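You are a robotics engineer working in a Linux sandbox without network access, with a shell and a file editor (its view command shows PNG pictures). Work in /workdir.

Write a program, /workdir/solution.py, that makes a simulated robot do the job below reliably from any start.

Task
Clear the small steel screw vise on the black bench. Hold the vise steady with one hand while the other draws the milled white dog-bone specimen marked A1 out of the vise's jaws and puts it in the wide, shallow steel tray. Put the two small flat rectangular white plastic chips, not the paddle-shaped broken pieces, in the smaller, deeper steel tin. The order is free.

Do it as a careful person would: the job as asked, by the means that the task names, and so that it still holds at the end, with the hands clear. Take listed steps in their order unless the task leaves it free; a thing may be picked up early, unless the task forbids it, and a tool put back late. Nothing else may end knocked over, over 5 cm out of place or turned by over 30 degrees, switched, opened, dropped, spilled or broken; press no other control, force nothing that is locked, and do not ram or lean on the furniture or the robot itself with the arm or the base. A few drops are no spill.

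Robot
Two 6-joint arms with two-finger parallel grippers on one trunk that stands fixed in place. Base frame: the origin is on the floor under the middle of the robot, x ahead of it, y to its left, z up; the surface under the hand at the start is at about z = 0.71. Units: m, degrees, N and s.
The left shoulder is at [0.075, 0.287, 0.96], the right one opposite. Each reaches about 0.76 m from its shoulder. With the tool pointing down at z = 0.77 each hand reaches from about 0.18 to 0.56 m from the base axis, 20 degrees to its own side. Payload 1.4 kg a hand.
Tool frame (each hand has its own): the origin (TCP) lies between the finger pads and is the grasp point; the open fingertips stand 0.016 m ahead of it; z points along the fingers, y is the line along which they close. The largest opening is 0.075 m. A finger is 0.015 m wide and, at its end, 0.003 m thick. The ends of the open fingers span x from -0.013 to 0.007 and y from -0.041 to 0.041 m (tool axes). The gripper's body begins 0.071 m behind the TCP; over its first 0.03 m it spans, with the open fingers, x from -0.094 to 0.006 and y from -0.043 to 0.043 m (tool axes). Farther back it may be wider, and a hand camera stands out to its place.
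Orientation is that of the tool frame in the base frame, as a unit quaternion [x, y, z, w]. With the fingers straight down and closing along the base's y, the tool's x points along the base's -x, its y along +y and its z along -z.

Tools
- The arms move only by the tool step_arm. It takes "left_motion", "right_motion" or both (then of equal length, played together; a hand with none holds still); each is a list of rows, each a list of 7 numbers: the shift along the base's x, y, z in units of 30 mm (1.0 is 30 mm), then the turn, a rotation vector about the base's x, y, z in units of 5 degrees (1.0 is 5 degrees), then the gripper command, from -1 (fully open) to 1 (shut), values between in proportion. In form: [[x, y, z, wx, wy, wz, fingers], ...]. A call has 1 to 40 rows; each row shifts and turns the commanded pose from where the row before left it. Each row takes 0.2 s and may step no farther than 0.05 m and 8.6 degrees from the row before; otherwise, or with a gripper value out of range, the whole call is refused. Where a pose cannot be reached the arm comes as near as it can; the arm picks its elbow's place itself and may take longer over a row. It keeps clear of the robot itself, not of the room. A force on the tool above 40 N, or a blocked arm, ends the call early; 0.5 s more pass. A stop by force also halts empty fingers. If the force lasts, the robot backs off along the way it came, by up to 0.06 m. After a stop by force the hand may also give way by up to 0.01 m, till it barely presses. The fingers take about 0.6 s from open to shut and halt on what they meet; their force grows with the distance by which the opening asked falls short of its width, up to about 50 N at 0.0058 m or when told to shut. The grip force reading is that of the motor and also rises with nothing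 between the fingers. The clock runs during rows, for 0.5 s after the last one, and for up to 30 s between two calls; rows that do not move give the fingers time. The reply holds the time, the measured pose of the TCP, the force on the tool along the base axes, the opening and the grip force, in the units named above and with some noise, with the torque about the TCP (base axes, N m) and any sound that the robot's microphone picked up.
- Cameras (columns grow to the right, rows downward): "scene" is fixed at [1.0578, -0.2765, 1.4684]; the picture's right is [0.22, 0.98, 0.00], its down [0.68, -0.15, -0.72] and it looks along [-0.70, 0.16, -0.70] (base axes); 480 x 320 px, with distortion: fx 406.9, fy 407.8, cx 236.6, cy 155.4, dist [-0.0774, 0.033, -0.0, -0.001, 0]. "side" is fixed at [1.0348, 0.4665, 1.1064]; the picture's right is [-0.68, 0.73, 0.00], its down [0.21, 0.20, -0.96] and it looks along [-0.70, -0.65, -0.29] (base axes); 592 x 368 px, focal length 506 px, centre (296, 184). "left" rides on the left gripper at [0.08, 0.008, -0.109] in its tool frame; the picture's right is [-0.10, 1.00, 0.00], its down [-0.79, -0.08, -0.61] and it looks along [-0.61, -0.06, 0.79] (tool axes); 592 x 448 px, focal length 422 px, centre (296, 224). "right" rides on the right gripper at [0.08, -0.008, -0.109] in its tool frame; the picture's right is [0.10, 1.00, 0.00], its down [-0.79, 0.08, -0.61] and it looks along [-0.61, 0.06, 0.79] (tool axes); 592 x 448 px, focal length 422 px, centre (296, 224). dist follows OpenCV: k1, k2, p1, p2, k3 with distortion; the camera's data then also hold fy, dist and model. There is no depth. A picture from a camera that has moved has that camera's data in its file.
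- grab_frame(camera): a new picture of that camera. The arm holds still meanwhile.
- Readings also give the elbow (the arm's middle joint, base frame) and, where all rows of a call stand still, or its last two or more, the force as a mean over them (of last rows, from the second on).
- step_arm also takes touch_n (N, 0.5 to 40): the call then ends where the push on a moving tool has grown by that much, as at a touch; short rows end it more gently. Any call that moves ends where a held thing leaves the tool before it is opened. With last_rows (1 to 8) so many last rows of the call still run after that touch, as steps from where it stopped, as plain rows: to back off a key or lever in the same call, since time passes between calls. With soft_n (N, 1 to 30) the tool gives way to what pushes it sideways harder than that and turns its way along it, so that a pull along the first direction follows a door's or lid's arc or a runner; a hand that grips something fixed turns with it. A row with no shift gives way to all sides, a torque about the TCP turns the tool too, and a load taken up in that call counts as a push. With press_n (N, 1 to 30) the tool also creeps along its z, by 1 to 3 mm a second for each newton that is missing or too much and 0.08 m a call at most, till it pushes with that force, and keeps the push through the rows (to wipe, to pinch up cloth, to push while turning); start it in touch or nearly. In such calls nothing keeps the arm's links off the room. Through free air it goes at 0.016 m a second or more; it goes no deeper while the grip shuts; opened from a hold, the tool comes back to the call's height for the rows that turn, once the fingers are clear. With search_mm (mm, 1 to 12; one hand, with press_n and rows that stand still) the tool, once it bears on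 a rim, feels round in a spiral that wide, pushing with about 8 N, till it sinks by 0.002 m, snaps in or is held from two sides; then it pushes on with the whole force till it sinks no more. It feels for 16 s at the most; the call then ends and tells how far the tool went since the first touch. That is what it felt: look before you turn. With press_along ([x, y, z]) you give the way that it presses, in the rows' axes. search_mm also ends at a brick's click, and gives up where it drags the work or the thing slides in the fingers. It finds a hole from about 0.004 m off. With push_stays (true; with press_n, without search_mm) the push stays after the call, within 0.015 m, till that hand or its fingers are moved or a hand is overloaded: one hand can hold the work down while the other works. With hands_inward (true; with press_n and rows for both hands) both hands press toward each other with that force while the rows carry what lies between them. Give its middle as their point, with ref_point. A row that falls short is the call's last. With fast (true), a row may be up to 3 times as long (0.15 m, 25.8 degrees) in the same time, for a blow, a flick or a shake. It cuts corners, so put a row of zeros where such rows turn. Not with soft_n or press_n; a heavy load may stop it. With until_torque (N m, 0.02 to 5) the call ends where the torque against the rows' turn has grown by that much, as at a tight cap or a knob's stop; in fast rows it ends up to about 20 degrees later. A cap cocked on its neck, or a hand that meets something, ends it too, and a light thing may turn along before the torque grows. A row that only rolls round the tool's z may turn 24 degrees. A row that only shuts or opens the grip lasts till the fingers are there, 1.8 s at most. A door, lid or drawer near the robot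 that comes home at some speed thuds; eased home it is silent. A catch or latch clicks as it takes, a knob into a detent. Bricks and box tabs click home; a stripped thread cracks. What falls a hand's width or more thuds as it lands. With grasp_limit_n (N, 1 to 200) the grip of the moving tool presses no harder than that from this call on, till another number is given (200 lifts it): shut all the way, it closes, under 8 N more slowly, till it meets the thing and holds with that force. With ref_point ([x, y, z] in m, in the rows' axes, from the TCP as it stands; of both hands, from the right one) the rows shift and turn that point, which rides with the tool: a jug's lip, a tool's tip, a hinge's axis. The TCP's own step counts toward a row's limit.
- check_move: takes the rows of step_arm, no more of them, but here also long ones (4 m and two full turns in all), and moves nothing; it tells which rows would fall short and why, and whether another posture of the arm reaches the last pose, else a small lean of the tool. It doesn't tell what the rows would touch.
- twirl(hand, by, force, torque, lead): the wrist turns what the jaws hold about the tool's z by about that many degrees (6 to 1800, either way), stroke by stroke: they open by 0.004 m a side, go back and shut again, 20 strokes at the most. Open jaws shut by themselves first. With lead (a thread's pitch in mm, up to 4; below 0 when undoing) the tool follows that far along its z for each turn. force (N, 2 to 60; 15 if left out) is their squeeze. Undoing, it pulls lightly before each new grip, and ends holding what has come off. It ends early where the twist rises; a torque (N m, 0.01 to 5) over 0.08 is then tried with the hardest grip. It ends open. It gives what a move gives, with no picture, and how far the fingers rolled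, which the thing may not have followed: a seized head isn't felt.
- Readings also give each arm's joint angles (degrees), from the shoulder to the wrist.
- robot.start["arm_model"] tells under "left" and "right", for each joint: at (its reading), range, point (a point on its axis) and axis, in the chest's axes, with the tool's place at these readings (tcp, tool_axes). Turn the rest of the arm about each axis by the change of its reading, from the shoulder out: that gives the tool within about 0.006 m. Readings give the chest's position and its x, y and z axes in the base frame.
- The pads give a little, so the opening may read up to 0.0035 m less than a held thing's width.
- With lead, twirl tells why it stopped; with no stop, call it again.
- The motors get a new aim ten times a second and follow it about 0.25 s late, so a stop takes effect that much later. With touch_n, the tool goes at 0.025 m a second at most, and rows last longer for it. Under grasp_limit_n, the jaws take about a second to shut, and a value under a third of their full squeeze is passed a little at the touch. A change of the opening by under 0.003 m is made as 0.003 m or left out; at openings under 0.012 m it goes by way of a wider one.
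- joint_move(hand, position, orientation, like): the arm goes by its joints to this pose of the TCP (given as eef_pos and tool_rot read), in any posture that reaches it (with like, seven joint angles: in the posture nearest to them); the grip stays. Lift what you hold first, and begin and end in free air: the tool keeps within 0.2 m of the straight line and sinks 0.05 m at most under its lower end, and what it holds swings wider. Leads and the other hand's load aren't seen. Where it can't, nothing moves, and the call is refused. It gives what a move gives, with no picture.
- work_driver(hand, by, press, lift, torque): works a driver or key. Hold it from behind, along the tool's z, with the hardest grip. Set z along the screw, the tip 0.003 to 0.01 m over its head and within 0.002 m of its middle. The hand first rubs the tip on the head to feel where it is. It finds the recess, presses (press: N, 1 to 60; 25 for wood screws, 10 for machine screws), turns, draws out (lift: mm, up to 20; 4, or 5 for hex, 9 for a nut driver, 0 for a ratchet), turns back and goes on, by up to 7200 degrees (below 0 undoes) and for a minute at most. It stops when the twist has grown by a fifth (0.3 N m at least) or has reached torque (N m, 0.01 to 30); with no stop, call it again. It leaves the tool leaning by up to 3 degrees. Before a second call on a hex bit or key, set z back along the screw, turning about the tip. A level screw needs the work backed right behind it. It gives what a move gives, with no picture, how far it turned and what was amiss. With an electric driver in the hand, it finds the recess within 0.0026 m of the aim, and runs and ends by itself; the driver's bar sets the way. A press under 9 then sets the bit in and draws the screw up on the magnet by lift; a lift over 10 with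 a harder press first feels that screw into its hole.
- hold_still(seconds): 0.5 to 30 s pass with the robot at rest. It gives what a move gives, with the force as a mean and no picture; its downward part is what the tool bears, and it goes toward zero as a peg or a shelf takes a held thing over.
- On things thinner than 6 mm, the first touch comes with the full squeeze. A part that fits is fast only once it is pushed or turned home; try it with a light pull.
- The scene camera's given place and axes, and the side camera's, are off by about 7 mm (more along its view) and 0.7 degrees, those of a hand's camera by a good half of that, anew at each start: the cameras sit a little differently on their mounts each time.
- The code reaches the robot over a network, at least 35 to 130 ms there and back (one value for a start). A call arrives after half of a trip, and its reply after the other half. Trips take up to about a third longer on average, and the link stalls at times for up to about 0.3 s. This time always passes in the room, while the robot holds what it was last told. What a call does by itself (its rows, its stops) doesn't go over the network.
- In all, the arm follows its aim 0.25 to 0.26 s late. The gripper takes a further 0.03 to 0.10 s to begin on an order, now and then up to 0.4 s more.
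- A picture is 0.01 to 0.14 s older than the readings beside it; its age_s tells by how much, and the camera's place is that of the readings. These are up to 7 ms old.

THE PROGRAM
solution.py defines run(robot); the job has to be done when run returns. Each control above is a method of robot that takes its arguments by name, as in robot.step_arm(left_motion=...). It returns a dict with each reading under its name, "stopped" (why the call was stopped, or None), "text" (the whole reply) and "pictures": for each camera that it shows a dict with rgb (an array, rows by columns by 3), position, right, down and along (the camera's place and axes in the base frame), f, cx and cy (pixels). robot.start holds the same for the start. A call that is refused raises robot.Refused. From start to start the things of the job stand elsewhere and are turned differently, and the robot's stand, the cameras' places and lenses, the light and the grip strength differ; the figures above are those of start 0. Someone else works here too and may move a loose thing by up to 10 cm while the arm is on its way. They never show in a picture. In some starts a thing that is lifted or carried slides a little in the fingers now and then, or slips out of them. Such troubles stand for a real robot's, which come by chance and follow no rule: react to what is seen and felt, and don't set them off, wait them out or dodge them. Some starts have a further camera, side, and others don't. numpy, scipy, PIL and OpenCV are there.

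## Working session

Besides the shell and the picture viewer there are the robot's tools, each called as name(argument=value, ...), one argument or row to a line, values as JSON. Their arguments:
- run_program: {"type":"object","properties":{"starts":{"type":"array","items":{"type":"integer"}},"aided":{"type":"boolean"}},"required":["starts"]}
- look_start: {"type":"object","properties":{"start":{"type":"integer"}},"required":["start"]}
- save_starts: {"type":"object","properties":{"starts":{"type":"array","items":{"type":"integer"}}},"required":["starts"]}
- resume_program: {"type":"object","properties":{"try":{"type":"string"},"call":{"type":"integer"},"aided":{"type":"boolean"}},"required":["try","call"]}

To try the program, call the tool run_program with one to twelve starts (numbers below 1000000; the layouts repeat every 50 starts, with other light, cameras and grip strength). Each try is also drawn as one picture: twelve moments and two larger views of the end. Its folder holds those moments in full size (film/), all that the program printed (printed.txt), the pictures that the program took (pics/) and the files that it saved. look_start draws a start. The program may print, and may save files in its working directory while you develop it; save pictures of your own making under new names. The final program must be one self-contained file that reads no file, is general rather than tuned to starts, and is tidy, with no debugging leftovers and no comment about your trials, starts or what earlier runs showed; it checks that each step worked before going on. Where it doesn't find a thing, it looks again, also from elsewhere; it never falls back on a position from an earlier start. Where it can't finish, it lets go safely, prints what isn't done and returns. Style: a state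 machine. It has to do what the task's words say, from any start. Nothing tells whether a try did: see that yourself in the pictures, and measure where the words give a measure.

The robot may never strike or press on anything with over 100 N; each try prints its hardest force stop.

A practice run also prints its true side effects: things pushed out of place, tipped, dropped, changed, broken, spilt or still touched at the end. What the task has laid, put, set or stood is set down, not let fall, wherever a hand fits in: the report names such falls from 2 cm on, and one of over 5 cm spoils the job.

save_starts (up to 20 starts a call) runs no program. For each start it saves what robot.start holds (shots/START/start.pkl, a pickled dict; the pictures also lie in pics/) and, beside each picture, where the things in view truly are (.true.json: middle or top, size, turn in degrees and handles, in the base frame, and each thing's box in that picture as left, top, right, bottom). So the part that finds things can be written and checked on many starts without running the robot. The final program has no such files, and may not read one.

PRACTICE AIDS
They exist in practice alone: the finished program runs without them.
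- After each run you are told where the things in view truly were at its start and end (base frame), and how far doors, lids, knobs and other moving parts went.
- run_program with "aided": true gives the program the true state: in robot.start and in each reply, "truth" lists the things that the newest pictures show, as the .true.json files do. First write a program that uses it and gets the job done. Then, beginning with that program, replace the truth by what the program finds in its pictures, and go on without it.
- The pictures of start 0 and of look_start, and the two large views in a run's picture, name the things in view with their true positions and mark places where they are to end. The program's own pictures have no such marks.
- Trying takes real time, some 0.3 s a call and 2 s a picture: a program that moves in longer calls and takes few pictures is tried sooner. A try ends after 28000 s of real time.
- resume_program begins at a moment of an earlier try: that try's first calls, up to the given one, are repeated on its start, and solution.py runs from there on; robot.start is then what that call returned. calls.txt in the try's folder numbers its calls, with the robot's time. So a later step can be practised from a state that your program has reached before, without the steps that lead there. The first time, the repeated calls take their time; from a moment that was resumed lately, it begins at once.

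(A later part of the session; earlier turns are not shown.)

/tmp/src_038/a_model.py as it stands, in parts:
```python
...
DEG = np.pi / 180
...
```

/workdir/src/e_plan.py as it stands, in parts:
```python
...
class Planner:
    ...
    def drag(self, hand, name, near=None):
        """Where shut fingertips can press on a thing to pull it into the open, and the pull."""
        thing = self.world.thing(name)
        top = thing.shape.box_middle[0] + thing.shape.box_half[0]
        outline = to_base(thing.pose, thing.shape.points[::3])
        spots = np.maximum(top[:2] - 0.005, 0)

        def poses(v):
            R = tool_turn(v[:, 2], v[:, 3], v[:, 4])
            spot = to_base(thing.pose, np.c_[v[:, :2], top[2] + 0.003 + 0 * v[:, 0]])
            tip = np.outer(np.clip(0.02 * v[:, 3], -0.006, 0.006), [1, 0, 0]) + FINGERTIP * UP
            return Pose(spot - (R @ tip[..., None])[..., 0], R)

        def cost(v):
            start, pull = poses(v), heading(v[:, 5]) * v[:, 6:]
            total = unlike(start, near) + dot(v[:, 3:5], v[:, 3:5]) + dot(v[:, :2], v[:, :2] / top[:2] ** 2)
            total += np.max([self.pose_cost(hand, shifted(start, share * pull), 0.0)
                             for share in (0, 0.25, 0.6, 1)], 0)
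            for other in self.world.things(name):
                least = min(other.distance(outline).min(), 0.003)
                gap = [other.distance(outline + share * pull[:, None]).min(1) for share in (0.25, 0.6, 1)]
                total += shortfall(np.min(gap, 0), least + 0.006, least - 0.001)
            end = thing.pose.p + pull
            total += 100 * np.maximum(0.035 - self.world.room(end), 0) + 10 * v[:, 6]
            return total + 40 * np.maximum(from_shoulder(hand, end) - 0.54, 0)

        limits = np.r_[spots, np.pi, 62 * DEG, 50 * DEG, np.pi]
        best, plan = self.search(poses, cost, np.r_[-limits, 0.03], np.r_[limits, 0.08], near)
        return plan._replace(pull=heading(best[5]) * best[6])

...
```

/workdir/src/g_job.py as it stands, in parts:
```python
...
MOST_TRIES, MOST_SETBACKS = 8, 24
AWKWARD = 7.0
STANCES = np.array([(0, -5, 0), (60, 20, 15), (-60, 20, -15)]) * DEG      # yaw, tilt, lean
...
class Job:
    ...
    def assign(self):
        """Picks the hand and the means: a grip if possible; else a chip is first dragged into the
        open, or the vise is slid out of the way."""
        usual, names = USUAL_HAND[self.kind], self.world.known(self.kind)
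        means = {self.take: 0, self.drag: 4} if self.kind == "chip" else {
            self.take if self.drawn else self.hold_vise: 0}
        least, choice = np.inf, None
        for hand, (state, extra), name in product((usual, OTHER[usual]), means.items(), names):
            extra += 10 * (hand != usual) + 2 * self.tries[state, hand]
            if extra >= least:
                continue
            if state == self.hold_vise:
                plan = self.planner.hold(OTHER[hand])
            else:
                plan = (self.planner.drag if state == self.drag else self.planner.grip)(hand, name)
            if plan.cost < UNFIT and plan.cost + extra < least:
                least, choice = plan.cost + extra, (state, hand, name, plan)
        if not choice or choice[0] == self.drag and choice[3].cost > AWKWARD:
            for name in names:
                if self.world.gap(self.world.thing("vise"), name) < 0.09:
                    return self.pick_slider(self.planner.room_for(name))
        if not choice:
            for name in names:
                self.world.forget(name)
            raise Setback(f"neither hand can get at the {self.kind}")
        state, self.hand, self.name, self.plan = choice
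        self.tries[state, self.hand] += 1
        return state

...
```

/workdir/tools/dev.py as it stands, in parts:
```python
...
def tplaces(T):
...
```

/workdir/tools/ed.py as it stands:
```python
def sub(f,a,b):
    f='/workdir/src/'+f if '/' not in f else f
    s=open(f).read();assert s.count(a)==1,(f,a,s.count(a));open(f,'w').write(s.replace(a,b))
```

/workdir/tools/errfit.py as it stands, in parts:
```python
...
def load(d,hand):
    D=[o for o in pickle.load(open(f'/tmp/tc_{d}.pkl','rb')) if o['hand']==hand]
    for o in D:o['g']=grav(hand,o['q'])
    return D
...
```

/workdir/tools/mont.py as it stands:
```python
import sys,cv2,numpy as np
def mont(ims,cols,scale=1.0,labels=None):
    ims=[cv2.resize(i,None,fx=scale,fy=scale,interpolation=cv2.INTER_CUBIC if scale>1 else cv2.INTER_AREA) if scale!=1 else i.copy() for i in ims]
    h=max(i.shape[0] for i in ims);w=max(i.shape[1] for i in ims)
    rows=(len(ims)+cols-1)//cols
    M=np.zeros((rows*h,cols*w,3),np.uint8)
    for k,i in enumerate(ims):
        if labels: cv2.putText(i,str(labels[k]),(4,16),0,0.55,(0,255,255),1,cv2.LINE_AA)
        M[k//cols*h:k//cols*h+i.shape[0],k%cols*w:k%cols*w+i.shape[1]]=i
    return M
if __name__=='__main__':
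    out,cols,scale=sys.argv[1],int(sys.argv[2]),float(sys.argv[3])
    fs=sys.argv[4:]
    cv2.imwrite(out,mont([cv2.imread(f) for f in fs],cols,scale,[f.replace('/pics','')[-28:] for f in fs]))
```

View /workdir/runs/039_start205/film.png

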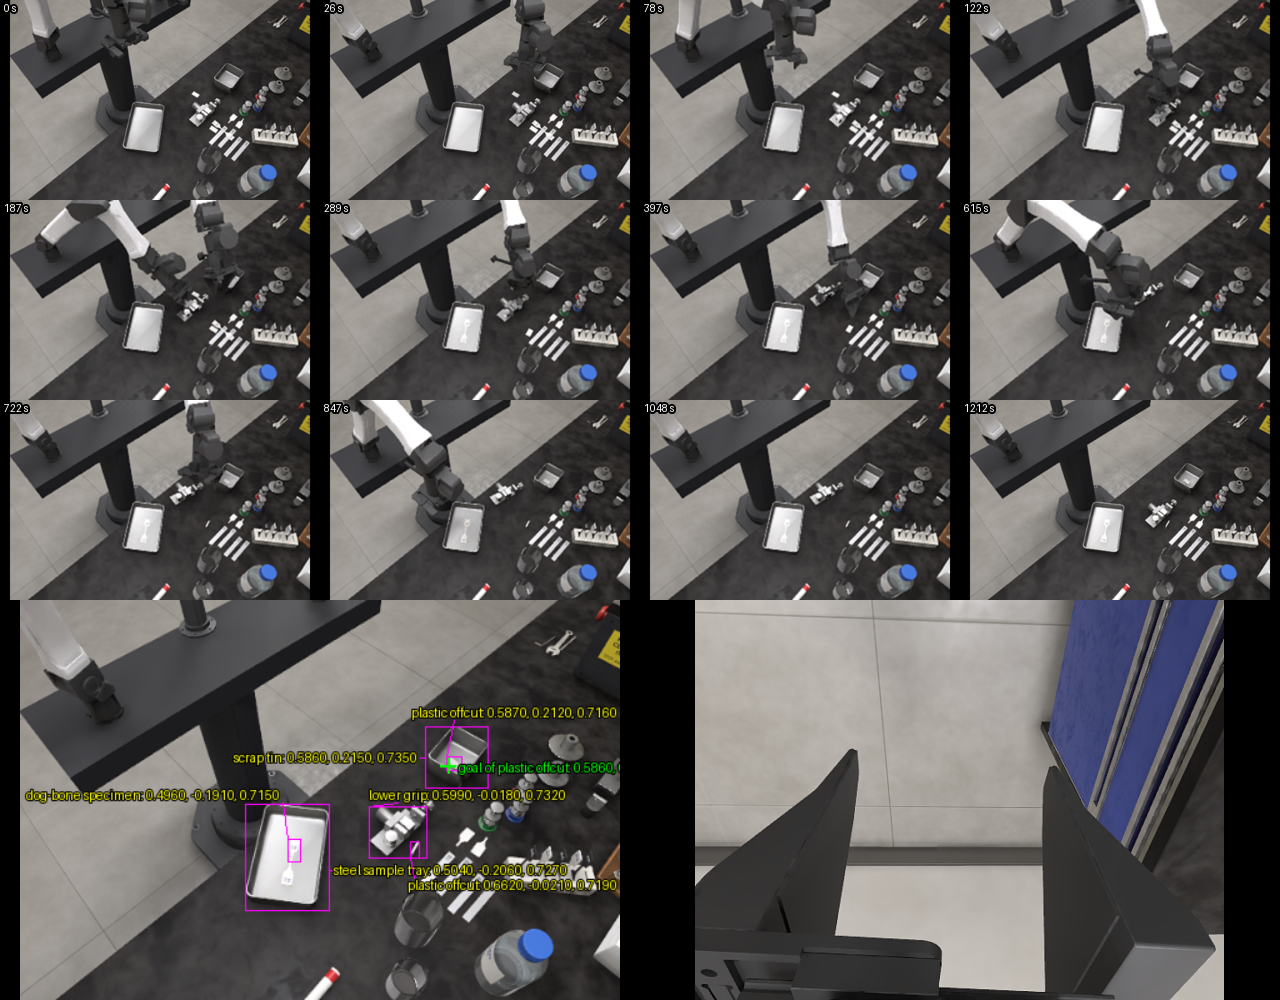

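```bash
cd /workdir; awk '/STATE drag chip.* #199/{f=1} /PIC 43/{f=0} f' runs/039_start205/dev.txt | grep -v "STATE choose\|STATE locate" | cut -c1-165 | awk '!/^      #/ || / n[2-9] d| n1[0-9] d|stopped/' | head -120
```

```text
STATE drag chip 2 left #199
   PLAN drag left chip 2 (680 4 19.1 y53 l-45 t23) s1.7/1.5/1.5 w[-39.  67.] o0 c8.6 sp22 1.1s
      #201 380s l n11 d[  17.4   -5.9 -107.3] -> (680 4 64.5 y53 l-44 t23) w0.0 g44 F[-8.  4.  2.]  
      #202 381s l n3 d[ 0.  -0.5  4.7] -> (682 3 71.0 y53 l-45 t23) w0.0 g44 F[-8.  5.  1.]  
   PIC 34 #203 left -tin -tray chip 2[692 -6 108]i4e(3 32 4) -vise  0.3s
   PLAN drag left chip 2 (680 4 19.1 y53 l-45 t25) s1.2/1.5/1.3 w[-45.  66.] o0 c8.5 sp23 1.0s
      #204 384s l n3 d[-1.5  3.1 -3.8] -> (676 7 55.5 y53 l-43 t24) w0.0 g43 F[ 3. -2. -1.]  
      #205 385s l n2 d[  3.2  -2.8 -14.2] -> (683 4 56.5 y53 l-46 t25) w0.0 g44 F[0. 0. 1.]  
      #206 386s l n2 d[ -2.9   0.7 -15.3] -> (678 4 35.6 y53 l-44 t25) w0.0 g44 F[-7.  4.  2.]  
      #207 387s l n2 d[ 1.3 -0.2 -6.5] -> (681 5 32.0 y53 l-45 t25) w0.0 g44 F[-14.   7.   4.]  
      #208 388s l n2 d[-1.5 -1.  -5.2] -> (679 4 25.8 y53 l-44 t25) w0.0 g44 F[-5.  2.  2.]  
      #209 388s l n2 d[ 0.5  0.7 -3.9] -> (679 4 22.6 y53 l-45 t25) w0.0 g44 F[-2.  1.  2.]  
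      #210 390s l n2 d[ 0.1  0.2 -4. ] -> (681 4 20.4 y53 l-45 t25) w0.0 g44 F[-8.  4.  2.]  
      #211 390s l n2 d[-1.   0.6 -4.1] -> (682 4 19.1 y53 l-45 t25) w0.0 g43 F[-6.  3.  4.]  
      #212 391s l n2 d[-1.8  0.8 -4.1] -> (681 3 19.1 y53 l-45 t25) w0.0 g43 F[-6.  3.  2.]  
      #213 392s l n2 d[-1.6  1.3 -4.1] -> (682 3 18.8 y53 l-45 t25) w0.0 g44 F[0. 0. 3.]  
STATE let_go chip 2 left #214
      #215 398s l n3 d[-0.1  0.1 20. ] -> (629 68 17.1 y54 l-44 t24) w0.0 g44 F[ 4. -3. -3.]  
      #216 400s l n5 d[  7.7 -10.7  40.7] -> (635 64 49.8 y54 l-46 t24) w0.0 g44 F[ 4. -0. -3.]  
      #217 402s l n5 d[ 2.8 -6.3 40.4] -> (640 58 88.8 y54 l-47 t24) w0.0 g43 F[ 1.  0. -2.]  
      #218 404s l n8 d[-1.8 -0.1 71.1] -> (638 57 156.7 y55 l-47 t23) w0.0 g44 F[-1.  1. -2.]  
      #220 410s l n4 d[ -3.4  -1.  -22.6] -> (539 95 154.8 y-36 l8 t20) w75.1 g0 F[ 3. -1.  1.]  
   PIC 35 #221 left -tin -tray -vise chip 3[684 0 107]e(5 25 3)  0.4s
STATE assign chip 2 left #221
   PLAN grip left chip 3 (674 17 12.9 y-51 l0 t53) s3.4/3.2/1.6 w18 o36 c55.4 sp5 0.2s
   PLAN drag left chip 3 (674 10 19.6 y51 l-42 t19) s3.3/3.1/1.7 w[-60.  53.] o0 c7.3 sp22 1.1s
   PLAN grip right chip 3 (673 -5 13.5 y28 l0 t49) s4.3/4.1/1.4 w30 o48 c7.3 sp6 0.2s
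STATE drag chip 3 left #221
   PLAN drag left chip 3 (674 10 19.6 y51 l-42 t19) s3.3/3.1/1.7 w[-60.  53.] o0 c7.3 sp22 1.1s
      #222 417s l n19 d[109.3 -77.1  17.4] -> (655 17 162.4 y50 l-42 t19) w0.0 g42 F[-6.  3.  0.]  
      #223 420s l n10 d[ 19.7  -8.2 -92.4] -> (677 8 73.6 y51 l-43 t19) w0.0 g42 F[-4.  3.  2.]  
      #224 421s l n3 d[-2.6  1.6 -4.1] -> (674 10 66.9 y52 l-42 t19) w0.0 g42 F[ 4. -2.  0.]  
   PIC 36 #225 left -tin -tray -vise chip 3[682 4 108]i5e(3 29 4)  0.3s
   PLAN drag left chip 3 (672 13 19.8 y51 l-41 t19) s1.5/2.3/1.8 w[-60.  53.] o0 c7.2 sp22 1.3s
      #226 424s l n3 d[-0.5  3.6  3.9] -> (672 13 62.9 y52 l-41 t19) w0.0 g42 F[ 7. -4. -1.]  
      #227 425s l n2 d[  0.7   0.4 -14.9] -> (673 13 57.4 y52 l-42 t19) w0.0 g42 F[-8.  3.  2.]  
      #228 426s l n2 d[ -0.3  -0.3 -15. ] -> (669 15 35.9 y52 l-41 t18) w0.0 g43 F[-6.  2.  0.]  
      #229 427s l n2 d[ 2.6 -1.7 -6.2] -> (676 11 35.4 y51 l-42 t19) w0.0 g42 F[-4.  2.  2.]  
      #230 428s l n2 d[-3.7  1.8 -6.5] -> (672 13 28.5 y51 l-41 t18) w0.0 g42 F[-6.  2.  2.]  
      #231 429s l n2 d[ 0.3  0.2 -4. ] -> (672 13 24.5 y51 l-41 t19) w0.0 g42 F[-6.  3.  1.]  
      #232 430s l n2 d[ 0.7 -0.3 -3.9] -> (672 14 19.5 y52 l-41 t18) w0.0 g42 F[-5.  1.  3.]  
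      #233 431s l n2 d[ 0.  -0.4 -4. ] -> (673 13 18.9 y51 l-42 t19) w0.0 g42 F[-8.  3.  3.]  
      #234 432s l n2 d[-0.8  0.2 -4.1] -> (674 12 18.8 y51 l-42 t19) w0.0 g42 F[-3.  2.  2.]  
      #235 433s l n2 d[-1.7  1.1 -4.2] -> (676 11 18.7 y51 l-43 t19) w0.0 g42 F[ 7. -2. -0.]  
STATE let_go chip 3 left #236
      #237 439s l n3 d[-0.2  0.1 20. ] -> (612 66 17.0 y52 l-41 t17) w0.0 g42 F[ 4. -2. -3.]  
      #238 440s l n5 d[ 9.2 -5.5 40.8] -> (618 64 52.9 y51 l-43 t19) w0.0 g42 F[ 2.  0. -2.]  
      #239 442s l n5 d[ 3.  -4.1 40.3] -> (621 62 90.5 y51 l-44 t19) w0.0 g43 F[ 4. -1. -3.]  
      #240 444s l n7 d[ 0.2 -1.4 69.5] -> (621 61 157.7 y52 l-43 t19) w0.0 g42 F[ 0. -0. -3.]  
      #241 448s l n19 d[-82.1  26.6 -10.6] -> (536 87 177.5 y-36 l6 t20) w74.5 g0 F[-3.  2.  0.]  
      #242 450s l n4 d[  1.3   0.  -37.3] -> (537 87 143.3 y-37 l7 t19) w74.5 g0 F[-3.  2.  0.]  
   PIC 37 #243 left -tin -tray -vise chip 4[685 -0 107]e(2 27 3)  0.4s
STATE assign chip 3 left #243
   PLAN grip left chip 4 (675 17 12.8 y-51 l0 t53) s3.6/3.5/1.9 w18 o38 c55.7 sp5 0.2s
   PLAN drag left chip 4 (672 -3 20.2 y90 l-39 t-17) s3.5/3.5/2.0 w[-51.  37.] o0 c7.9 sp21 1.1s
   PLAN grip right chip 4 (674 -5 13.5 y28 l0 t49) s4.7/4.8/1.4 w30 o49 c7.5 sp6 0.2s
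   PLAN drag right chip 4 (677 -11 19.3 y-57 l44 t18) s4.7/4.7/1.4 w[-71. -37.] o0 c7.3 sp25 1.3s
STATE drag chip 4 left #243
   PLAN drag left chip 4 (672 -3 20.2 y90 l-39 t-17) s3.5/3.5/2.0 w[-51.  37.] o0 c7.9 sp21 1.0s
      #244 455s l n2 d[-5.7  2.7 16.3] -> (529 90 143.7 y-37 l7 t18) w0.0 g39 F[ 6. -4. -1.]  
      #245 456s l n2 d[ 2.6 -1.6 16.9] -> (533 89 161.7 y-36 l7 t19) w0.0 g39 F[-0.  1. -2.]  
      #247 464s l n11 d[  15.2   -6.  -106.1] -> (672 -4 67.9 y90 l-39 t-17) w0.0 g38 F[-13.   6.   3.]  
      #248 465s l n3 d[0.  0.8 2.2] -> (673 -4 68.9 y90 l-39 t-17) w0.0 g38 F[-2.  1.  1.]  
   PIC 38 #249 left -tin -tray -vise chip 4[684 3 108]i4e(1 30 4)  0.2s
   PLAN drag left chip 4 (672 0 20.2 y90 l-39 t-18) s1.5/2.0/1.9 w[-56.  44.] o0 c7.6 sp22 1.1s
      #250 468s l n3 d[-0.7  5.3  0. ] -> (665 4 51.1 y90 l-38 t-17) w0.0 g39 F[ 6. -3. -4.]  
      #251 469s l n2 d[ 5.8 -3.3  0.4] -> (676 -1 67.1 y90 l-41 t-19) w0.0 g39 F[-7.  3.  1.]  
      #252 470s l n2 d[  0.6  -0.3 -15.3] -> (678 -2 56.5 y90 l-40 t-18) w0.0 g39 F[-9.  4.  2.]  
      #253 470s l n2 d[  0.3  -0.2 -14.7] -> (679 -2 40.6 y89 l-39 t-18) w0.0 g38 F[-7.  3.  2.]  
      #254 471s l n2 d[-7.   2.7 -0. ] -> (668 2 23.6 y89 l-38 t-17) w0.0 g39 F[12. -6. -4.]  
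      #255 472s l n2 d[ 3.5 -1.3  0.4] -> (670 0 23.5 y90 l-39 t-18) w0.0 g39 F[-3.  1.  0.]  
      #256 473s l n2 d[ 1.6  0.1 -4. ] -> (676 -1 32.0 y90 l-40 t-19) w0.0 g39 F[-4.  2.  1.]  
      #257 474s l n2 d[-3.4  1.  -5. ] -> (675 -1 30.6 y90 l-40 t-19) w0.0 g39 F[ 2. -0. -0.]  
      #258 475s l n2 d[-2.7  1.  -4.3] -> (670 1 23.4 y89 l-39 t-18) w0.0 g39 F[ 5. -3. -0.]  
STATE let_go chip 4 left #259
      #260 481s l n3 d[-0.1  0.  20. ] -> (613 45 36.0 y90 l-39 t-18) w0.0 g39 F[ 5. -2. -2.]  
      #261 482s l n5 d[ 0.8 -1.3 40.1] -> (614 44 75.1 y90 l-39 t-18) w0.0 g39 F[ 4. -1. -2.]  
      #262 485s l n9 d[-0.6 -0.1 84.9] -> (612 46 155.7 y89 l-38 t-17) w0.0 g39 F[-0.  0. -2.]  
      #264 492s l n4 d[  1.3  -2.1 -36.6] -> (541 81 142.8 y-42 l10 t20) w74.8 g0 F[-1.  1.  2.]  
   PIC 39 #265 left -tin -tray -vise chip 5[675 6 108]e(2 24 3)  0.4s
STATE assign chip 4 left #265
   PLAN grip left chip 5 (667 22 13.5 y-50 l0 t49) s3.4/3.4/1.9 w18 o30 c11.0 sp7 0.2s
   PLAN drag left chip 5 (667 11 21.4 y-52 l20 t47) s3.3/3.5/2.1 w[-53.  23.] o0 c6.5 sp22 1.3s
   PLAN grip right chip 5 (665 1 13.5 y31 l0 t49) s4.7/4.9/1.4 w30 o49 c6.3 sp10 0.3s
STATE take chip 5 left #265
   PLAN grip left chip 5 (667 22 13.5 y-50 l0 t49) s3.4/3.4/1.9 w18 o36 c9.5 sp6 0.2s
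      #266 495s l n2 d[-4.3  2.1 17. ] -> (534 84 143.0 y-42 l9 t18) w35.7 g0 F[ 0.  0. -2.]  
      #267 496s l n2 d[ 2.6 -1.7 17.6] -> (537 82 158.8 y-42 l10 t20) w35.7 g0 F[ 2. -1. -1.]  
      #268 499s l n10 d[ 79.1 -37.2  12. ] -> (623 39 177.9 y-49 l1 t51) w35.7 g0 F[ 1. -0.  2.]  
      #269 502s l n12 d[  44.6  -18.8 -114.5] -> (668 22 65.6 y-50 l0 t50) w35.7 g0 F[-16.   6.   3.]  
      #270 503s l n3 d[-0.8 -0.1 -2.3] -> (665 22 56.2 y-50 l-1 t48) w35.7 g0 F[-12.   5.   2.]  
   PIC 40 #271 left -tin -tray -vise -chip 5  0.3s
      #272 505s l n3 d[-0.1  0.  20. ] -> (663 23 67.7 y-50 l-1 t48) w35.7 g0 F[-6.  3. -2.]  
      #273 506s l n5 d[ 1.2 -0.5 40.2] -> (647 29 68.4 y-50 l-3 t44) w35.7 g0 F[14. -6. -1.] stopped in row 5 (left hand): the force on the tool passed its limit at 
SETBACK a move was stopped in row 5 (left hand): the force on the tool passed its limit at 40 N (the readings are from after the stop); the commanded pose is now the
STATE recover chip 5 left #273
STATE let_go chip 5 left #273
      #274 507s l n3 d[-0.1  0.  20. ] -> (651 28 105.1 y-50 l-2 t45) w35.7 g0 F[-11.   4.   1.]  
      #275 510s l n8 d[-48.2  23.6  54.1] -> (599 51 143.5 y-49 l-4 t42) w35.7 g0 F[11. -4.  0.]  
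      #276 510s l n2 d[ 1.8 -0.5 17. ] -> (605 49 164.6 y-50 l-3 t45) w35.7 g0 F[10. -3.  1.]  
STATE assign chip 5 left #276
   PLAN grip left chip 5 (667 21 13.5 y-50 l0 t49) s3.6/3.5/2.2 w18 o38 c9.3 sp5 0.2s
   PLAN drag left chip 5 (664 7 20.9 y90 l-35 t-19) s3.5/3.5/2.3 w[-51.  36.] o0 c7.0 sp22 1.3s
   PLAN grip right chip 5 (666 1 13.6 y31 l0 t48) s4.7/4.9/1.4 w30 o50 c6.2 sp9 0.3s
STATE take chip 5 left #276
   PLAN grip left chip 5 (667 21 13.5 y-50 l0 t49) s3.6/3.5/2.2 w18 o38 c9.3 sp5 0.2s
      #277 514s l n3 d[15.2 -7.1 -3.3] -> (617 44 160.1 y-50 l-0 t49) w38.8 g0 F[ 2.  0. -0.]  
      #278 516s l n11 d[ 49.2 -24.5 -96.1] -> (671 21 74.8 y-50 l1 t50) w38.8 g0 F[-16.   6.   2.]  
      #279 518s l n3 d[ -3.6  -0.5 -11.6] -> (665 22 60.1 y-50 l-0 t49) w38.8 g0 F[-12.   6.   2.]  
   PIC 41 #280 left -tin -tray -vise chip 5[678 5 108]i4e(5 23 3)  0.3s
   PLAN grip left chip 5 (669 21 13.4 y-50 l0 t50) s3.3/2.0/1.8 w18 o38 c50.7 sp5 0.2s
SETBACK the left hand has no way to the chip
STATE recover chip 5 left #280
STATE let_go chip 5 left #280
      #281 519s l n3 d[-0.2  0.1 20. ] -> (661 24 59.5 y-50 l-1 t47) w38.8 g0 F[ 4. -1. -2.]  
      #282 521s l n5 d[ 3.3 -0.9 40.3] -> (664 23 101.3 y-49 l-0 t48) w38.8 g0 F[-17.   8.  -2.]  
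      #283 523s l n8 d[-44.9  22.5  58.1] -> (620 42 153.1 y-49 l-1 t47) w38.8 g0 F[13. -6. -0.]  
STATE assign chip 5 left #283
   PLAN grip left chip 5 (670 20 13.3 y-50 l0 t50) s3.3/2.0/1.8 w18 o35 c51.1 sp5 0.2s
   PLAN drag left chip 5 (668 8 21.5 y-50 l17 t48) s3.3/2.0/1.9 w[-66.  26.] o0 c6.5 sp19 1.2s
```

```bash
cd /workdir; r=runs/039_start205; python3 tools/mont.py v/a.png 3 0.75 $r/o34.jpg $r/o36.jpg $r/o38.jpg $r/o39.jpg $r/o40.jpg $r/o42.jpg
```

```text
(no output)
```

View /workdir/v/a.png

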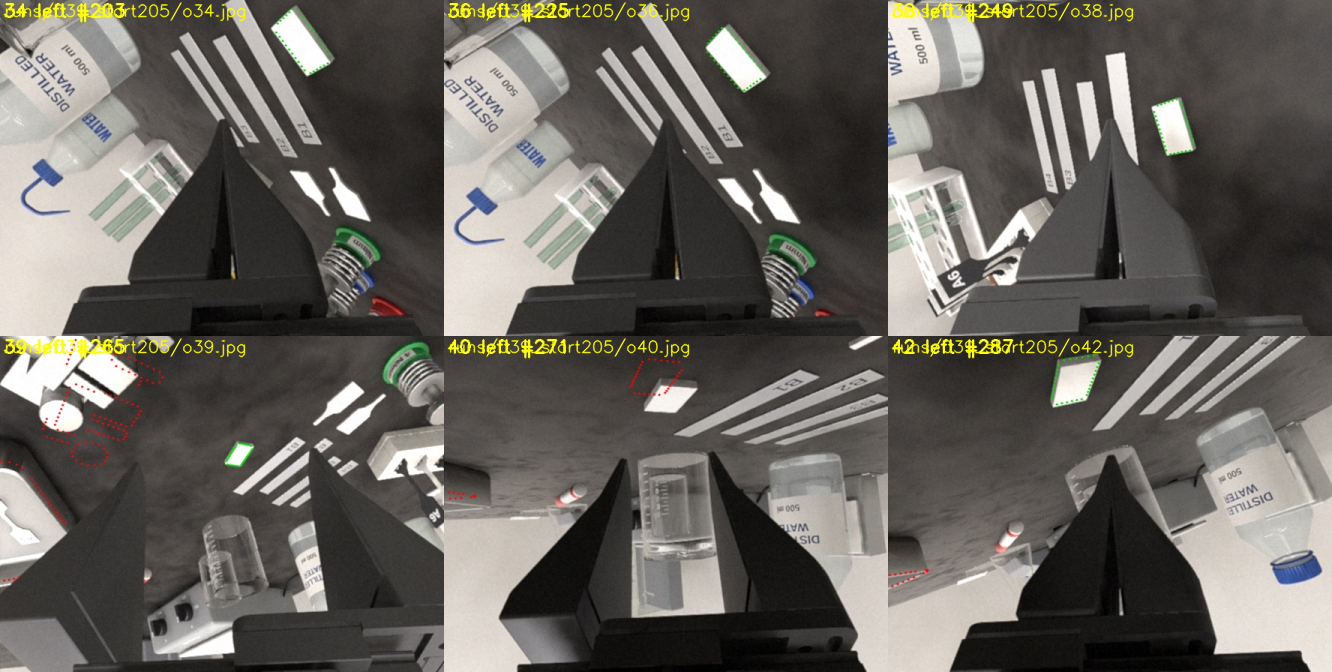

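```bash
cd /workdir; cat > tools/drags.py <<'E'
import re;exec(open('/workdir/tools/dev.py').read())
for d in sorted(glob.glob('/workdir/runs/0[2-9]*')):
    if not glob.glob(d+'/log.pkl'):continue
    t=open(d+'/dev.txt').read()
    if 'STATE drag' not in t:continue
    LL=pickle.load(open(d+'/log.pkl','rb'))
    for blk in t.split('STATE ')[1:]:
        if not blk.startswith('drag'):continue
        P=re.findall(r'PLAN drag (\w+) .*?\((\S+) (\S+) (\S+) y(\S+) l(\S+) t(\S+)\).* w\[ *(\S+) +(\S+?) *\]',blk)
        M=re.findall(r'#(\d+) \d+s . n(\d+) d\[(.*?)\] -> \((\S+) (\S+) (\S+) ',blk)
        if not P or len(M)<3 or 'SETBACK' in blk:continue
        p=P[-1];n=int(M[-1][0]);c0=np.array([float(p[1]),float(p[2])])/1e3
        def chips(L):return [q for k,q in tplaces(L[3]) if k=='chip']
        before=[L for L in LL if L[4]<n and L[3] and any(np.hypot(*(q[:2]-c0))<.06 for q in chips(L))]
        after=[L for L in LL if L[4]>n and L[3] and any(np.hypot(*(q[:2]-c0))<.12 for q in chips(L))]
        if not before or not after:print(d[-13:],'?');continue
        b=min(chips(before[-1]),key=lambda q:np.hypot(*(q[:2]-c0)));a=min(chips(after[0]),key=lambda q:np.hypot(*(q[:2]-b[:2])))
        push=sum(float(m[2].split()[2]) for m in M[-5:-1])+float(M[-6][5])-float(M[-2][5]) if len(M)>6 else 0
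        print(d[-13:],p[0][0],'y%s l%s t%s'%p[4:7],'pull',p[7],p[8],'moved',np.round((a-b)[:2]*1e3),'z',p[3],M[-2][5],M[-1][5],'push %.0f'%push)
E
python3 tools/drags.py
```

```text
ns/020_start3 l y-34 l-15 t39 pull -36. 23. moved [-46.  19.] z 22.7 18.8 18.4 push -4
s/024_start24 ?
s/024_start24 ?
s/024_start24 ?
s/024_start24 ?
s/024_start24 ?
s/024_start24 ?
s/024_start24 ?
s/024_start27 l y-8 l-0 t25 pull -32. -29. moved [-29. -17.] z 24.0 21.1 21.1 push -6
ns/024_start5 ?
ns/024_start5 l y-30 l4 t50 pull -3. 33. moved [0. 0.] z 20.9 15.0 12.0 push -13
ns/024_start5 ?
ns/024_start5 ?
ns/024_start5 l y-8 l-14 t48 pull -38. 65. moved [0. 0.] z 20.7 14.8 12.7 push -11
ns/024_start5 ?
ns/024_start5 ?
ns/024_start5 ?
ns/030_start5 l y-15 l-20 t48 pull -31. 64. moved [-1. 10.] z 21.2 17.8 14.6 push -8
ns/031_start5 l y-53 l21 t46 pull -46. 6. moved [-16.  -2.] z 21.3 18.1 15.4 push -8
/033_start103 l y-39 l-15 t37 pull -36. 21. moved [-34.  14.] z 22.8 19.1 18.6 push -9
/033_start103 l y23 l-4 t23 pull -28. 37. moved [-20.  28.] z 24.0 19.9 19.5 push -6
/035_start121 l y-18 l0 t25 pull -23. 43. moved [-18.  31.] z 24.0 22.8 22.0 push -11
/035_start125 l y-17 l-16 t41 pull -24. 76. moved [ 2. -3.] z 22.4 20.1 14.8 push -11
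/035_start125 l y-28 l-10 t45 pull -14. 79. moved [0. 0.] z 22.4 19.3 14.7 push -8
/035_start125 l y-19 l-15 t43 pull -20. 77. moved [0. 3.] z 22.3 19.6 14.6 push -8
/035_start125 l y-36 l-4 t45 pull -12. 79. moved [1. 0.] z 22.5 19.5 14.6 push -12
/035_start125 l y-22 l-8 t44 pull -15. 79. moved [ 3. -2.] z 22.6 19.0 14.7 push -10
/035_start125 l y-25 l-11 t45 pull -10. 79. moved [ 3. -3.] z 22.3 18.7 14.1 push -11
/038_start105 l y-47 l24 t45 pull -57. 49. moved [0. 0.] z 21.3 18.0 15.2 push -10
/038_start105 l y90 l-39 t-17 pull -60. 52. moved [-52.  47.] z 20.3 16.5 16.6 push -11
/038_start153 l y28 l-13 t19 pull -22. 42. moved [-18.  30.] z 23.7 21.7 21.1 push -12
/038_start175 l y-33 l-9 t45 pull -21. 77. moved [ 0. -3.] z 22.4 22.9 18.3 push -8
/038_start175 l y-29 l-15 t43 pull -13. 78. moved [ 0. -1.] z 22.2 21.7 16.8 push -8
/038_start175 l y-28 l-13 t44 pull -11. 79. moved [0. 1.] z 22.3 21.2 16.3 push -7
/038_start175 l y-38 l-5 t45 pull -13. 77. moved [-1. -2.] z 22.5 20.1 15.6 push -11
/038_start175 l y-30 l-11 t44 pull -6. 73. moved [0. 0.] z 22.4 20.5 16.0 push -10
/038_start175 l y-30 l-7 t44 pull -5. 62. moved [1. 0.] z 22.6 20.7 16.4 push -11
/039_start205 l y53 l-45 t25 pull -45. 66. moved [-10.  13.] z 19.1 18.8 15.4 push -12
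/039_start205 l y51 l-41 t19 pull -60. 53. moved [ 4. -2.] z 19.8 18.7 15.0 push -10
/039_start205 l y90 l-39 t-18 pull -56. 44. moved [-10.   9.] z 20.2 23.4 18.7 push -13
/039_start205 l y-50 l18 t47 pull -69. 20. moved [-11.  -3.] z 21.5 18.4 15.2 push -8
```

```bash
cd /workdir; python3 tools/sum.py 038_start175 | cut -c1-200 | tail -n +4; awk '/STATE assign/{c++} c>=3' runs/038_start175/dev.txt | grep -A4 "STATE assign" | grep "PLAN\|STATE" | cut -c1-130 | head -8;  awk '/STATE assign/{c++} c>=3' runs/038_start175/dev.txt | grep -A5 "STATE assign" | grep "PLAN\|STATE" | cut -c1-130 | tail -16;  r=runs/038_start175; n=$(grep -A12 "STATE drag" $r/dev.txt | grep PIC | head -1 | awk '{print $2}'); python3 tools/mont.py v/a.png 3 0.75 $r/o$n.jpg $r/o$((n+1)).jpg $r/o$((n+12)).jpg
```

```text
  take chipl#100 p25Lc (508 181 16.0 y5 l0 t-0) s1.3/1.2/1.4 w18 o38 c0.0 sp30 d(2 2 1) w17.3 g16 put chipl#120 p26Ln76 p27Ln p28Ln 
  drag chipl#147 p29L p30Lv5c4 p31Lvc 
  drag chipl#176 p32Lv4 p33Lvc p34Lvc 
  drag chipl#208 p35Lv4 p36Lvtc p37Lvc 
  drag chipl#240 p38Lvc p39Lvc 
  drag chipl#265 p40Lv p41Lvtc p42Lv p43Lvn4 p44Lvc 
  drag chipl#306 p45Lv p46Lvtc p47Lvtc 
  slide_vise chipr#339 p48Rv (527 -59 39.6 y3 l11 t13) s1.3/1.3/1.1 w26 o46 c0.2 sp38 d(-1 -1 -5) w27.4 g16 p49Ltcv 
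  take chipl#363 p50Lc (620 -17 14.3 y-43 l0 t44) s1.2/1.4/1.1 w30 o50 c1.4 sp22 d(3 -2 3) w29.2 g16 put chipl#383 p51Ln4 p52Ln 
  check_vise chipl#406 p53Ltv 
  slide_vise chipr#408 p54Rv (472 -65 39.6 y4 l11 t13) s1.3/1.2/1.0 w26 o46 c0.2 sp89 d(0 -1 -0) w27.2 g16 
  check_vise chipr#429 p55Ltv 
  finish chipr#432
STATE assign chip 2 left #147
   PLAN grip left chip 1 (620 -13 15.0 y-38 l0 t39) s2.2/1.6/1.4 w30 o38 c98.7 sp10 0.5s
   PLAN drag left chip 1 (628 -6 22.1 y-38 l-13 t46) s2.2/1.5/1.4 w[-34.  72.] o0 c6.1 sp21 1.6s
   PLAN grip right chip 1 (620 -25 15.0 y49 l0 t38) s1.2/1.7/1.4 w18 o26 c53.1 sp18 0.5s
STATE drag chip 1 left #147
STATE assign chip 1 left #176
   PLAN grip left chip 3 (620 -16 15.0 y-43 l0 t39) s1.6/1.5/1.4 w30 o40 c101.5 sp6 0.4s
   PLAN drag left chip 3 (624 -11 21.8 y-32 l-19 t44) s1.6/1.4/1.4 w[-9. 73.] o0 c6.4 sp20 1.5s
STATE assign chip 6 left #306
   PLAN grip left chip 7 (621 -17 14.8 y-45 l0 t40) s1.5/1.4/1.3 w30 o38 c102.9 sp8 0.5s
   PLAN drag left chip 7 (628 -13 22.4 y-30 l-7 t45) s1.5/1.3/1.3 w[-6. 66.] o0 c5.9 sp25 1.5s
   PLAN grip right chip 7 (625 -25 15.3 y43 l0 t36) s2.1/2.3/1.4 w18 o26 c11.6 sp9 0.5s
   PLAN drag right chip 7 (627 -27 23.0 y3 l11 t38) s2.1/2.2/1.4 w[ -6. -50.] o0 c8.1 sp26 1.5s
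STATE drag chip 7 left #306
STATE assign chip 7 left #339
   PLAN grip left chip 8 (621 -18 14.8 y-45 l0 t40) s1.4/1.3/1.3 w30 o38 c103.2 sp7 0.5s
   PLAN drag left chip 8 (630 -13 22.3 y-27 l-10 t45) s1.4/1.3/1.3 w[-13.  79.] o0 c5.9 sp24 1.4s
   PLAN grip right chip 8 (624 -26 15.0 y44 l0 t38) s1.9/2.2/1.4 w18 o26 c52.3 sp17 0.5s
   PLAN drag right chip 8 (627 -25 23.1 y35 l-1 t40) s1.8/2.2/1.4 w[ 16. -43.] o0 c7.0 sp26 1.6s
   PLAN grip left vise (526 -56 38.8 y4 l-11 t26) s1.2/1.1/1.1 w26 o46 c0.4 sp29 0.4s
STATE assign chip 7 right #363
   PLAN grip left chip 8 (620 -16 14.3 y-43 l0 t44) s1.5/1.3/1.3 w30 o50 c1.3 sp23 0.5s
STATE take chip 8 left #363
   PLAN grip left chip 8 (619 -16 14.3 y-43 l0 t44) s1.5/1.3/1.3 w30 o50 c1.3 sp23 0.5s
```

View /workdir/v/a.png

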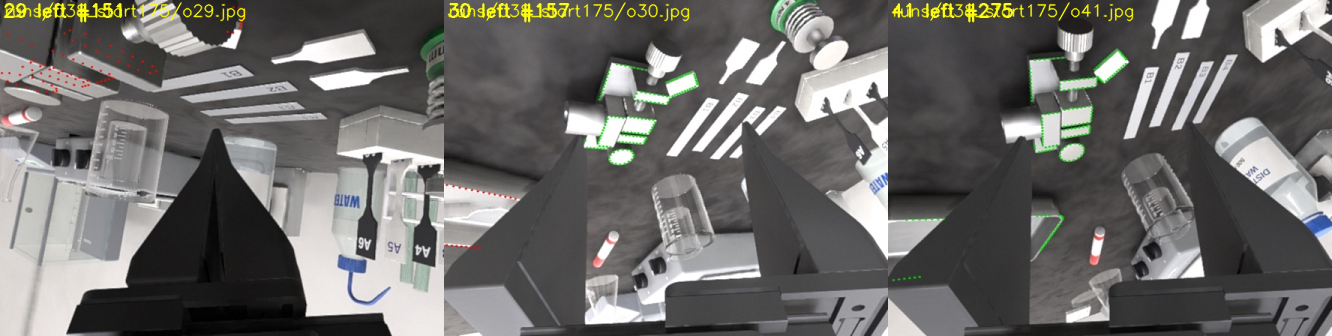

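```bash
cd /workdir; awk '/STATE hold_vise/{c++} c==1' runs/039_start173/dev.txt | awk '/STATE recover/{exit} 1' | grep -v "^      #\(5[5-9]\|6[0-3]\) " | cut -c1-170; grep -B6 -m1 "STATE hold_vise" runs/039_start173/dev.txt | grep "PLAN\|PIC" | cut -c1-170; ls runs/039_start173/film
```

```text
STATE hold_vise specimen left #54
   PLAN hold right  (579 47 36.4 y1 l31 t42) s1.7/1.7/1.7 w26 o46 c11.4 sp75 3.3s
   PIC 27 #58 right vise[607 49 -0]i7e(-0 2 -0) specimen[711 47 360]i5e(-8 0 4) -chip 1 -tin -chip 2 -tray  0.3s
   PLAN hold right  (577 48 36.2 y2 l34 t42) s1.3/1.2/1.2 w26 o45 c17.8 sp80 2.9s
      #64 138s r n2 d[-0.9  0.6 -4. ] -> (577 47 38.1 y2 l34 t42) w46.0 g0 F[-3. -1.  1.]  
      #65 140s r n2 d[-0.6  0.1 -1.9] -> (577 48 36.9 y2 l34 t42) w46.0 g0 F[-5. -3.  2.]  
      #66 142s r n3 d[0. 0. 0.] -> (580 48 37.7 y2 l34 t43) w27.2 g16 F[-3. -1.  1.]  
STATE take specimen left #66
   PLAN grip left specimen (678 51 19.0 y-16 l-14 t43) s3.1/2.5/1.8 w2 o22 c12.5 sp5 0.5s
      #67 149s l n28 d[ 452.4 -449.5  -59.3] -> (630 72 167.4 y-15 l-14 t44) w22.0 g0 F[-2.  1.  2.]  
      #68 152s l n11 d[ 47.4 -20.  -98.6] -> (680 51 70.0 y-16 l-14 t44) w22.0 g0 F[-9.  3.  0.]  
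      #69 153s l n3 d[-2.2 -0.3 -1. ] -> (678 52 68.8 y-16 l-14 t43) w22.0 g0 F[-8.  2.  1.]  
   PIC 28 #70 left vise[608 48 0]i5e(1 -0 -2) specimen[724 45 354]i8e(5 -2 -2) -chip 1 -tin -chip 2 -tray  0.3s
   PLAN grip left specimen (690 52 17.8 y-20 l-14 t48) s1.6/1.4/1.2 w2 o27 c9.4 sp7 0.5s
      #71 155s l n4 d[12.1  2.1  2.8] -> (683 48 49.2 y-20 l-14 t46) w27.0 g0 F[ 9. -4. -3.]  
      #72 156s l n2 d[6.8 3.6 0.1] -> (691 51 54.2 y-20 l-14 t48) w27.0 g0 F[-4.  2.  1.]  
      #73 157s l n2 d[  0.1  -0.  -14.5] -> (696 50 58.6 y-20 l-14 t50) w27.0 g0 F[-8.  3.  2.]  
      #74 158s l n2 d[  0.4  -0.1 -15. ] -> (698 50 43.1 y-20 l-14 t48) w27.0 g0 F[-12.   4.   3.]  
      #75 159s l n2 d[-8.8  1.3  0. ] -> (682 54 18.9 y-19 l-14 t45) w27.0 g0 F[16. -4. -5.]  
      #76 160s l n2 d[ 7.7 -2.2  0.1] -> (691 52 24.3 y-20 l-14 t48) w27.0 g0 F[ 8. -3. -3.]  
      #77 161s l n2 d[ 0.1 -0.  -4. ] -> (696 51 35.1 y-20 l-14 t50) w27.0 g0 F[ 9. -3. -2.]  
      #78 162s l n2 d[ 0.5 -0.1 -7. ] -> (697 50 29.0 y-20 l-14 t48) w27.0 g0 F[-10.   4.   3.]  
      #79 163s l n2 d[ 0.1 -0.  -4.5] -> (695 50 21.0 y-20 l-14 t48) w27.0 g0 F[-5.  2.  1.]  
SETBACK the left hand did not get down to its place
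   PIC 25 #52 right vise[606 48 -0]i4e(-1 1 -0) specimen[718 50 357]i1e(-1 3 1) -chip 1 tin[475 309 9]i4e(1 3 -0) chip 2[463 120 139]i3e(-0 7 -1) tray[549 -302 125]i2e(-2
   PIC 26 #54 right -vise -specimen -chip 1 -tin -chip 2 tray[550 -303 125]i3e(-1 2 0)  0.8s
   PLAN hold left  (608 99 46.5 y-1 l-5 t56) s1.8/2.1/1.6 w9 o24 c117.7 sp121 3.0s
   PLAN hold right  (579 46 36.4 y1 l32 t41) s1.7/1.7/1.7 w26 o46 c11.5 sp74 3.1s
00_0s.png
01_15s.png
02_41s.png
03_74s.png
04_97s.png
05_126s.png
06_160s.png
07_212s.png
08_274s.png
09_360s.png
10_450s.png
11_532s.png
```

```bash
cd /workdir; python3 - <<'E'
exec(open('/workdir/tools/ed.py').read())
sub('e_plan.py','''        """Where shut fingertips can press on a thing to pull it into the open, and the pull."""''','''        """Where shut fingertips can press on a thing to pull it into the open, and the pull.
        The hand stays steep, or the fingertips would slide off."""''')
sub('e_plan.py','''np.r_[spots, np.pi, 62 * DEG, 50 * DEG, np.pi]''','''np.r_[spots, np.pi, 36 * DEG, 20 * DEG, np.pi]''')
sub('g_job.py','''AWKWARD = 7.0''','''AWKWARD = 10.0''')
sub('g_job.py','''choice[0] == self.drag and choice[3].cost > AWKWARD''','''choice[0] == self.drag and least > AWKWARD''')
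E
grep -h "PLAN drag" runs/03[3-8]_start1{03,21,53}/dev.txt | cut -c1-120 | head -12; tools/build.sh dev
```

```text
   PLAN drag left chip 2 (610 134 22.8 y-39 l-16 t37) s1.4/1.3/1.3 w[-36.  22.] o0 c2.9 sp36 1.5s
   PLAN drag left chip 2 (610 134 22.8 y-39 l-16 t37) s1.4/1.3/1.3 w[-37.  23.] o0 c2.9 sp37 1.5s
   PLAN drag left chip 2 (610 134 22.8 y-39 l-15 t37) s1.3/1.4/1.2 w[-36.  21.] o0 c2.8 sp37 1.5s
   PLAN drag left chip 3 (568 136 24.0 y23 l-4 t23) s1.7/1.8/1.1 w[-24.  45.] o0 c2.0 sp53 1.7s
   PLAN drag left chip 3 (568 136 24.0 y23 l-4 t23) s1.7/1.8/1.1 w[-24.  44.] o0 c2.0 sp53 1.6s
   PLAN drag left chip 3 (568 137 24.0 y23 l-4 t23) s1.4/1.4/1.2 w[-28.  37.] o0 c2.0 sp52 1.6s
   PLAN drag left chip 1 (592 95 24.0 y-18 l0 t25) s1.4/1.6/1.3 w[-43.  21.] o0 c1.8 sp30 1.4s
   PLAN drag left chip 1 (592 95 24.0 y-18 l0 t25) s1.4/1.6/1.3 w[-43.  21.] o0 c1.8 sp30 1.4s
   PLAN drag left chip 1 (591 94 24.0 y-18 l0 t25) s1.1/1.2/1.1 w[-23.  43.] o0 c1.9 sp30 1.4s
   PLAN drag left chip 2 (606 134 23.6 y28 l-13 t19) s1.2/1.5/1.2 w[-23.  44.] o0 c2.6 sp30 1.6s
   PLAN drag left chip 2 (606 134 23.6 y28 l-13 t19) s1.2/1.5/1.2 w[-20.  44.] o0 c2.6 sp30 1.6s
   PLAN drag left chip 2 (606 134 23.7 y28 l-13 t19) s1.2/1.4/1.3 w[-22.  42.] o0 c2.8 sp27 1.6s
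```

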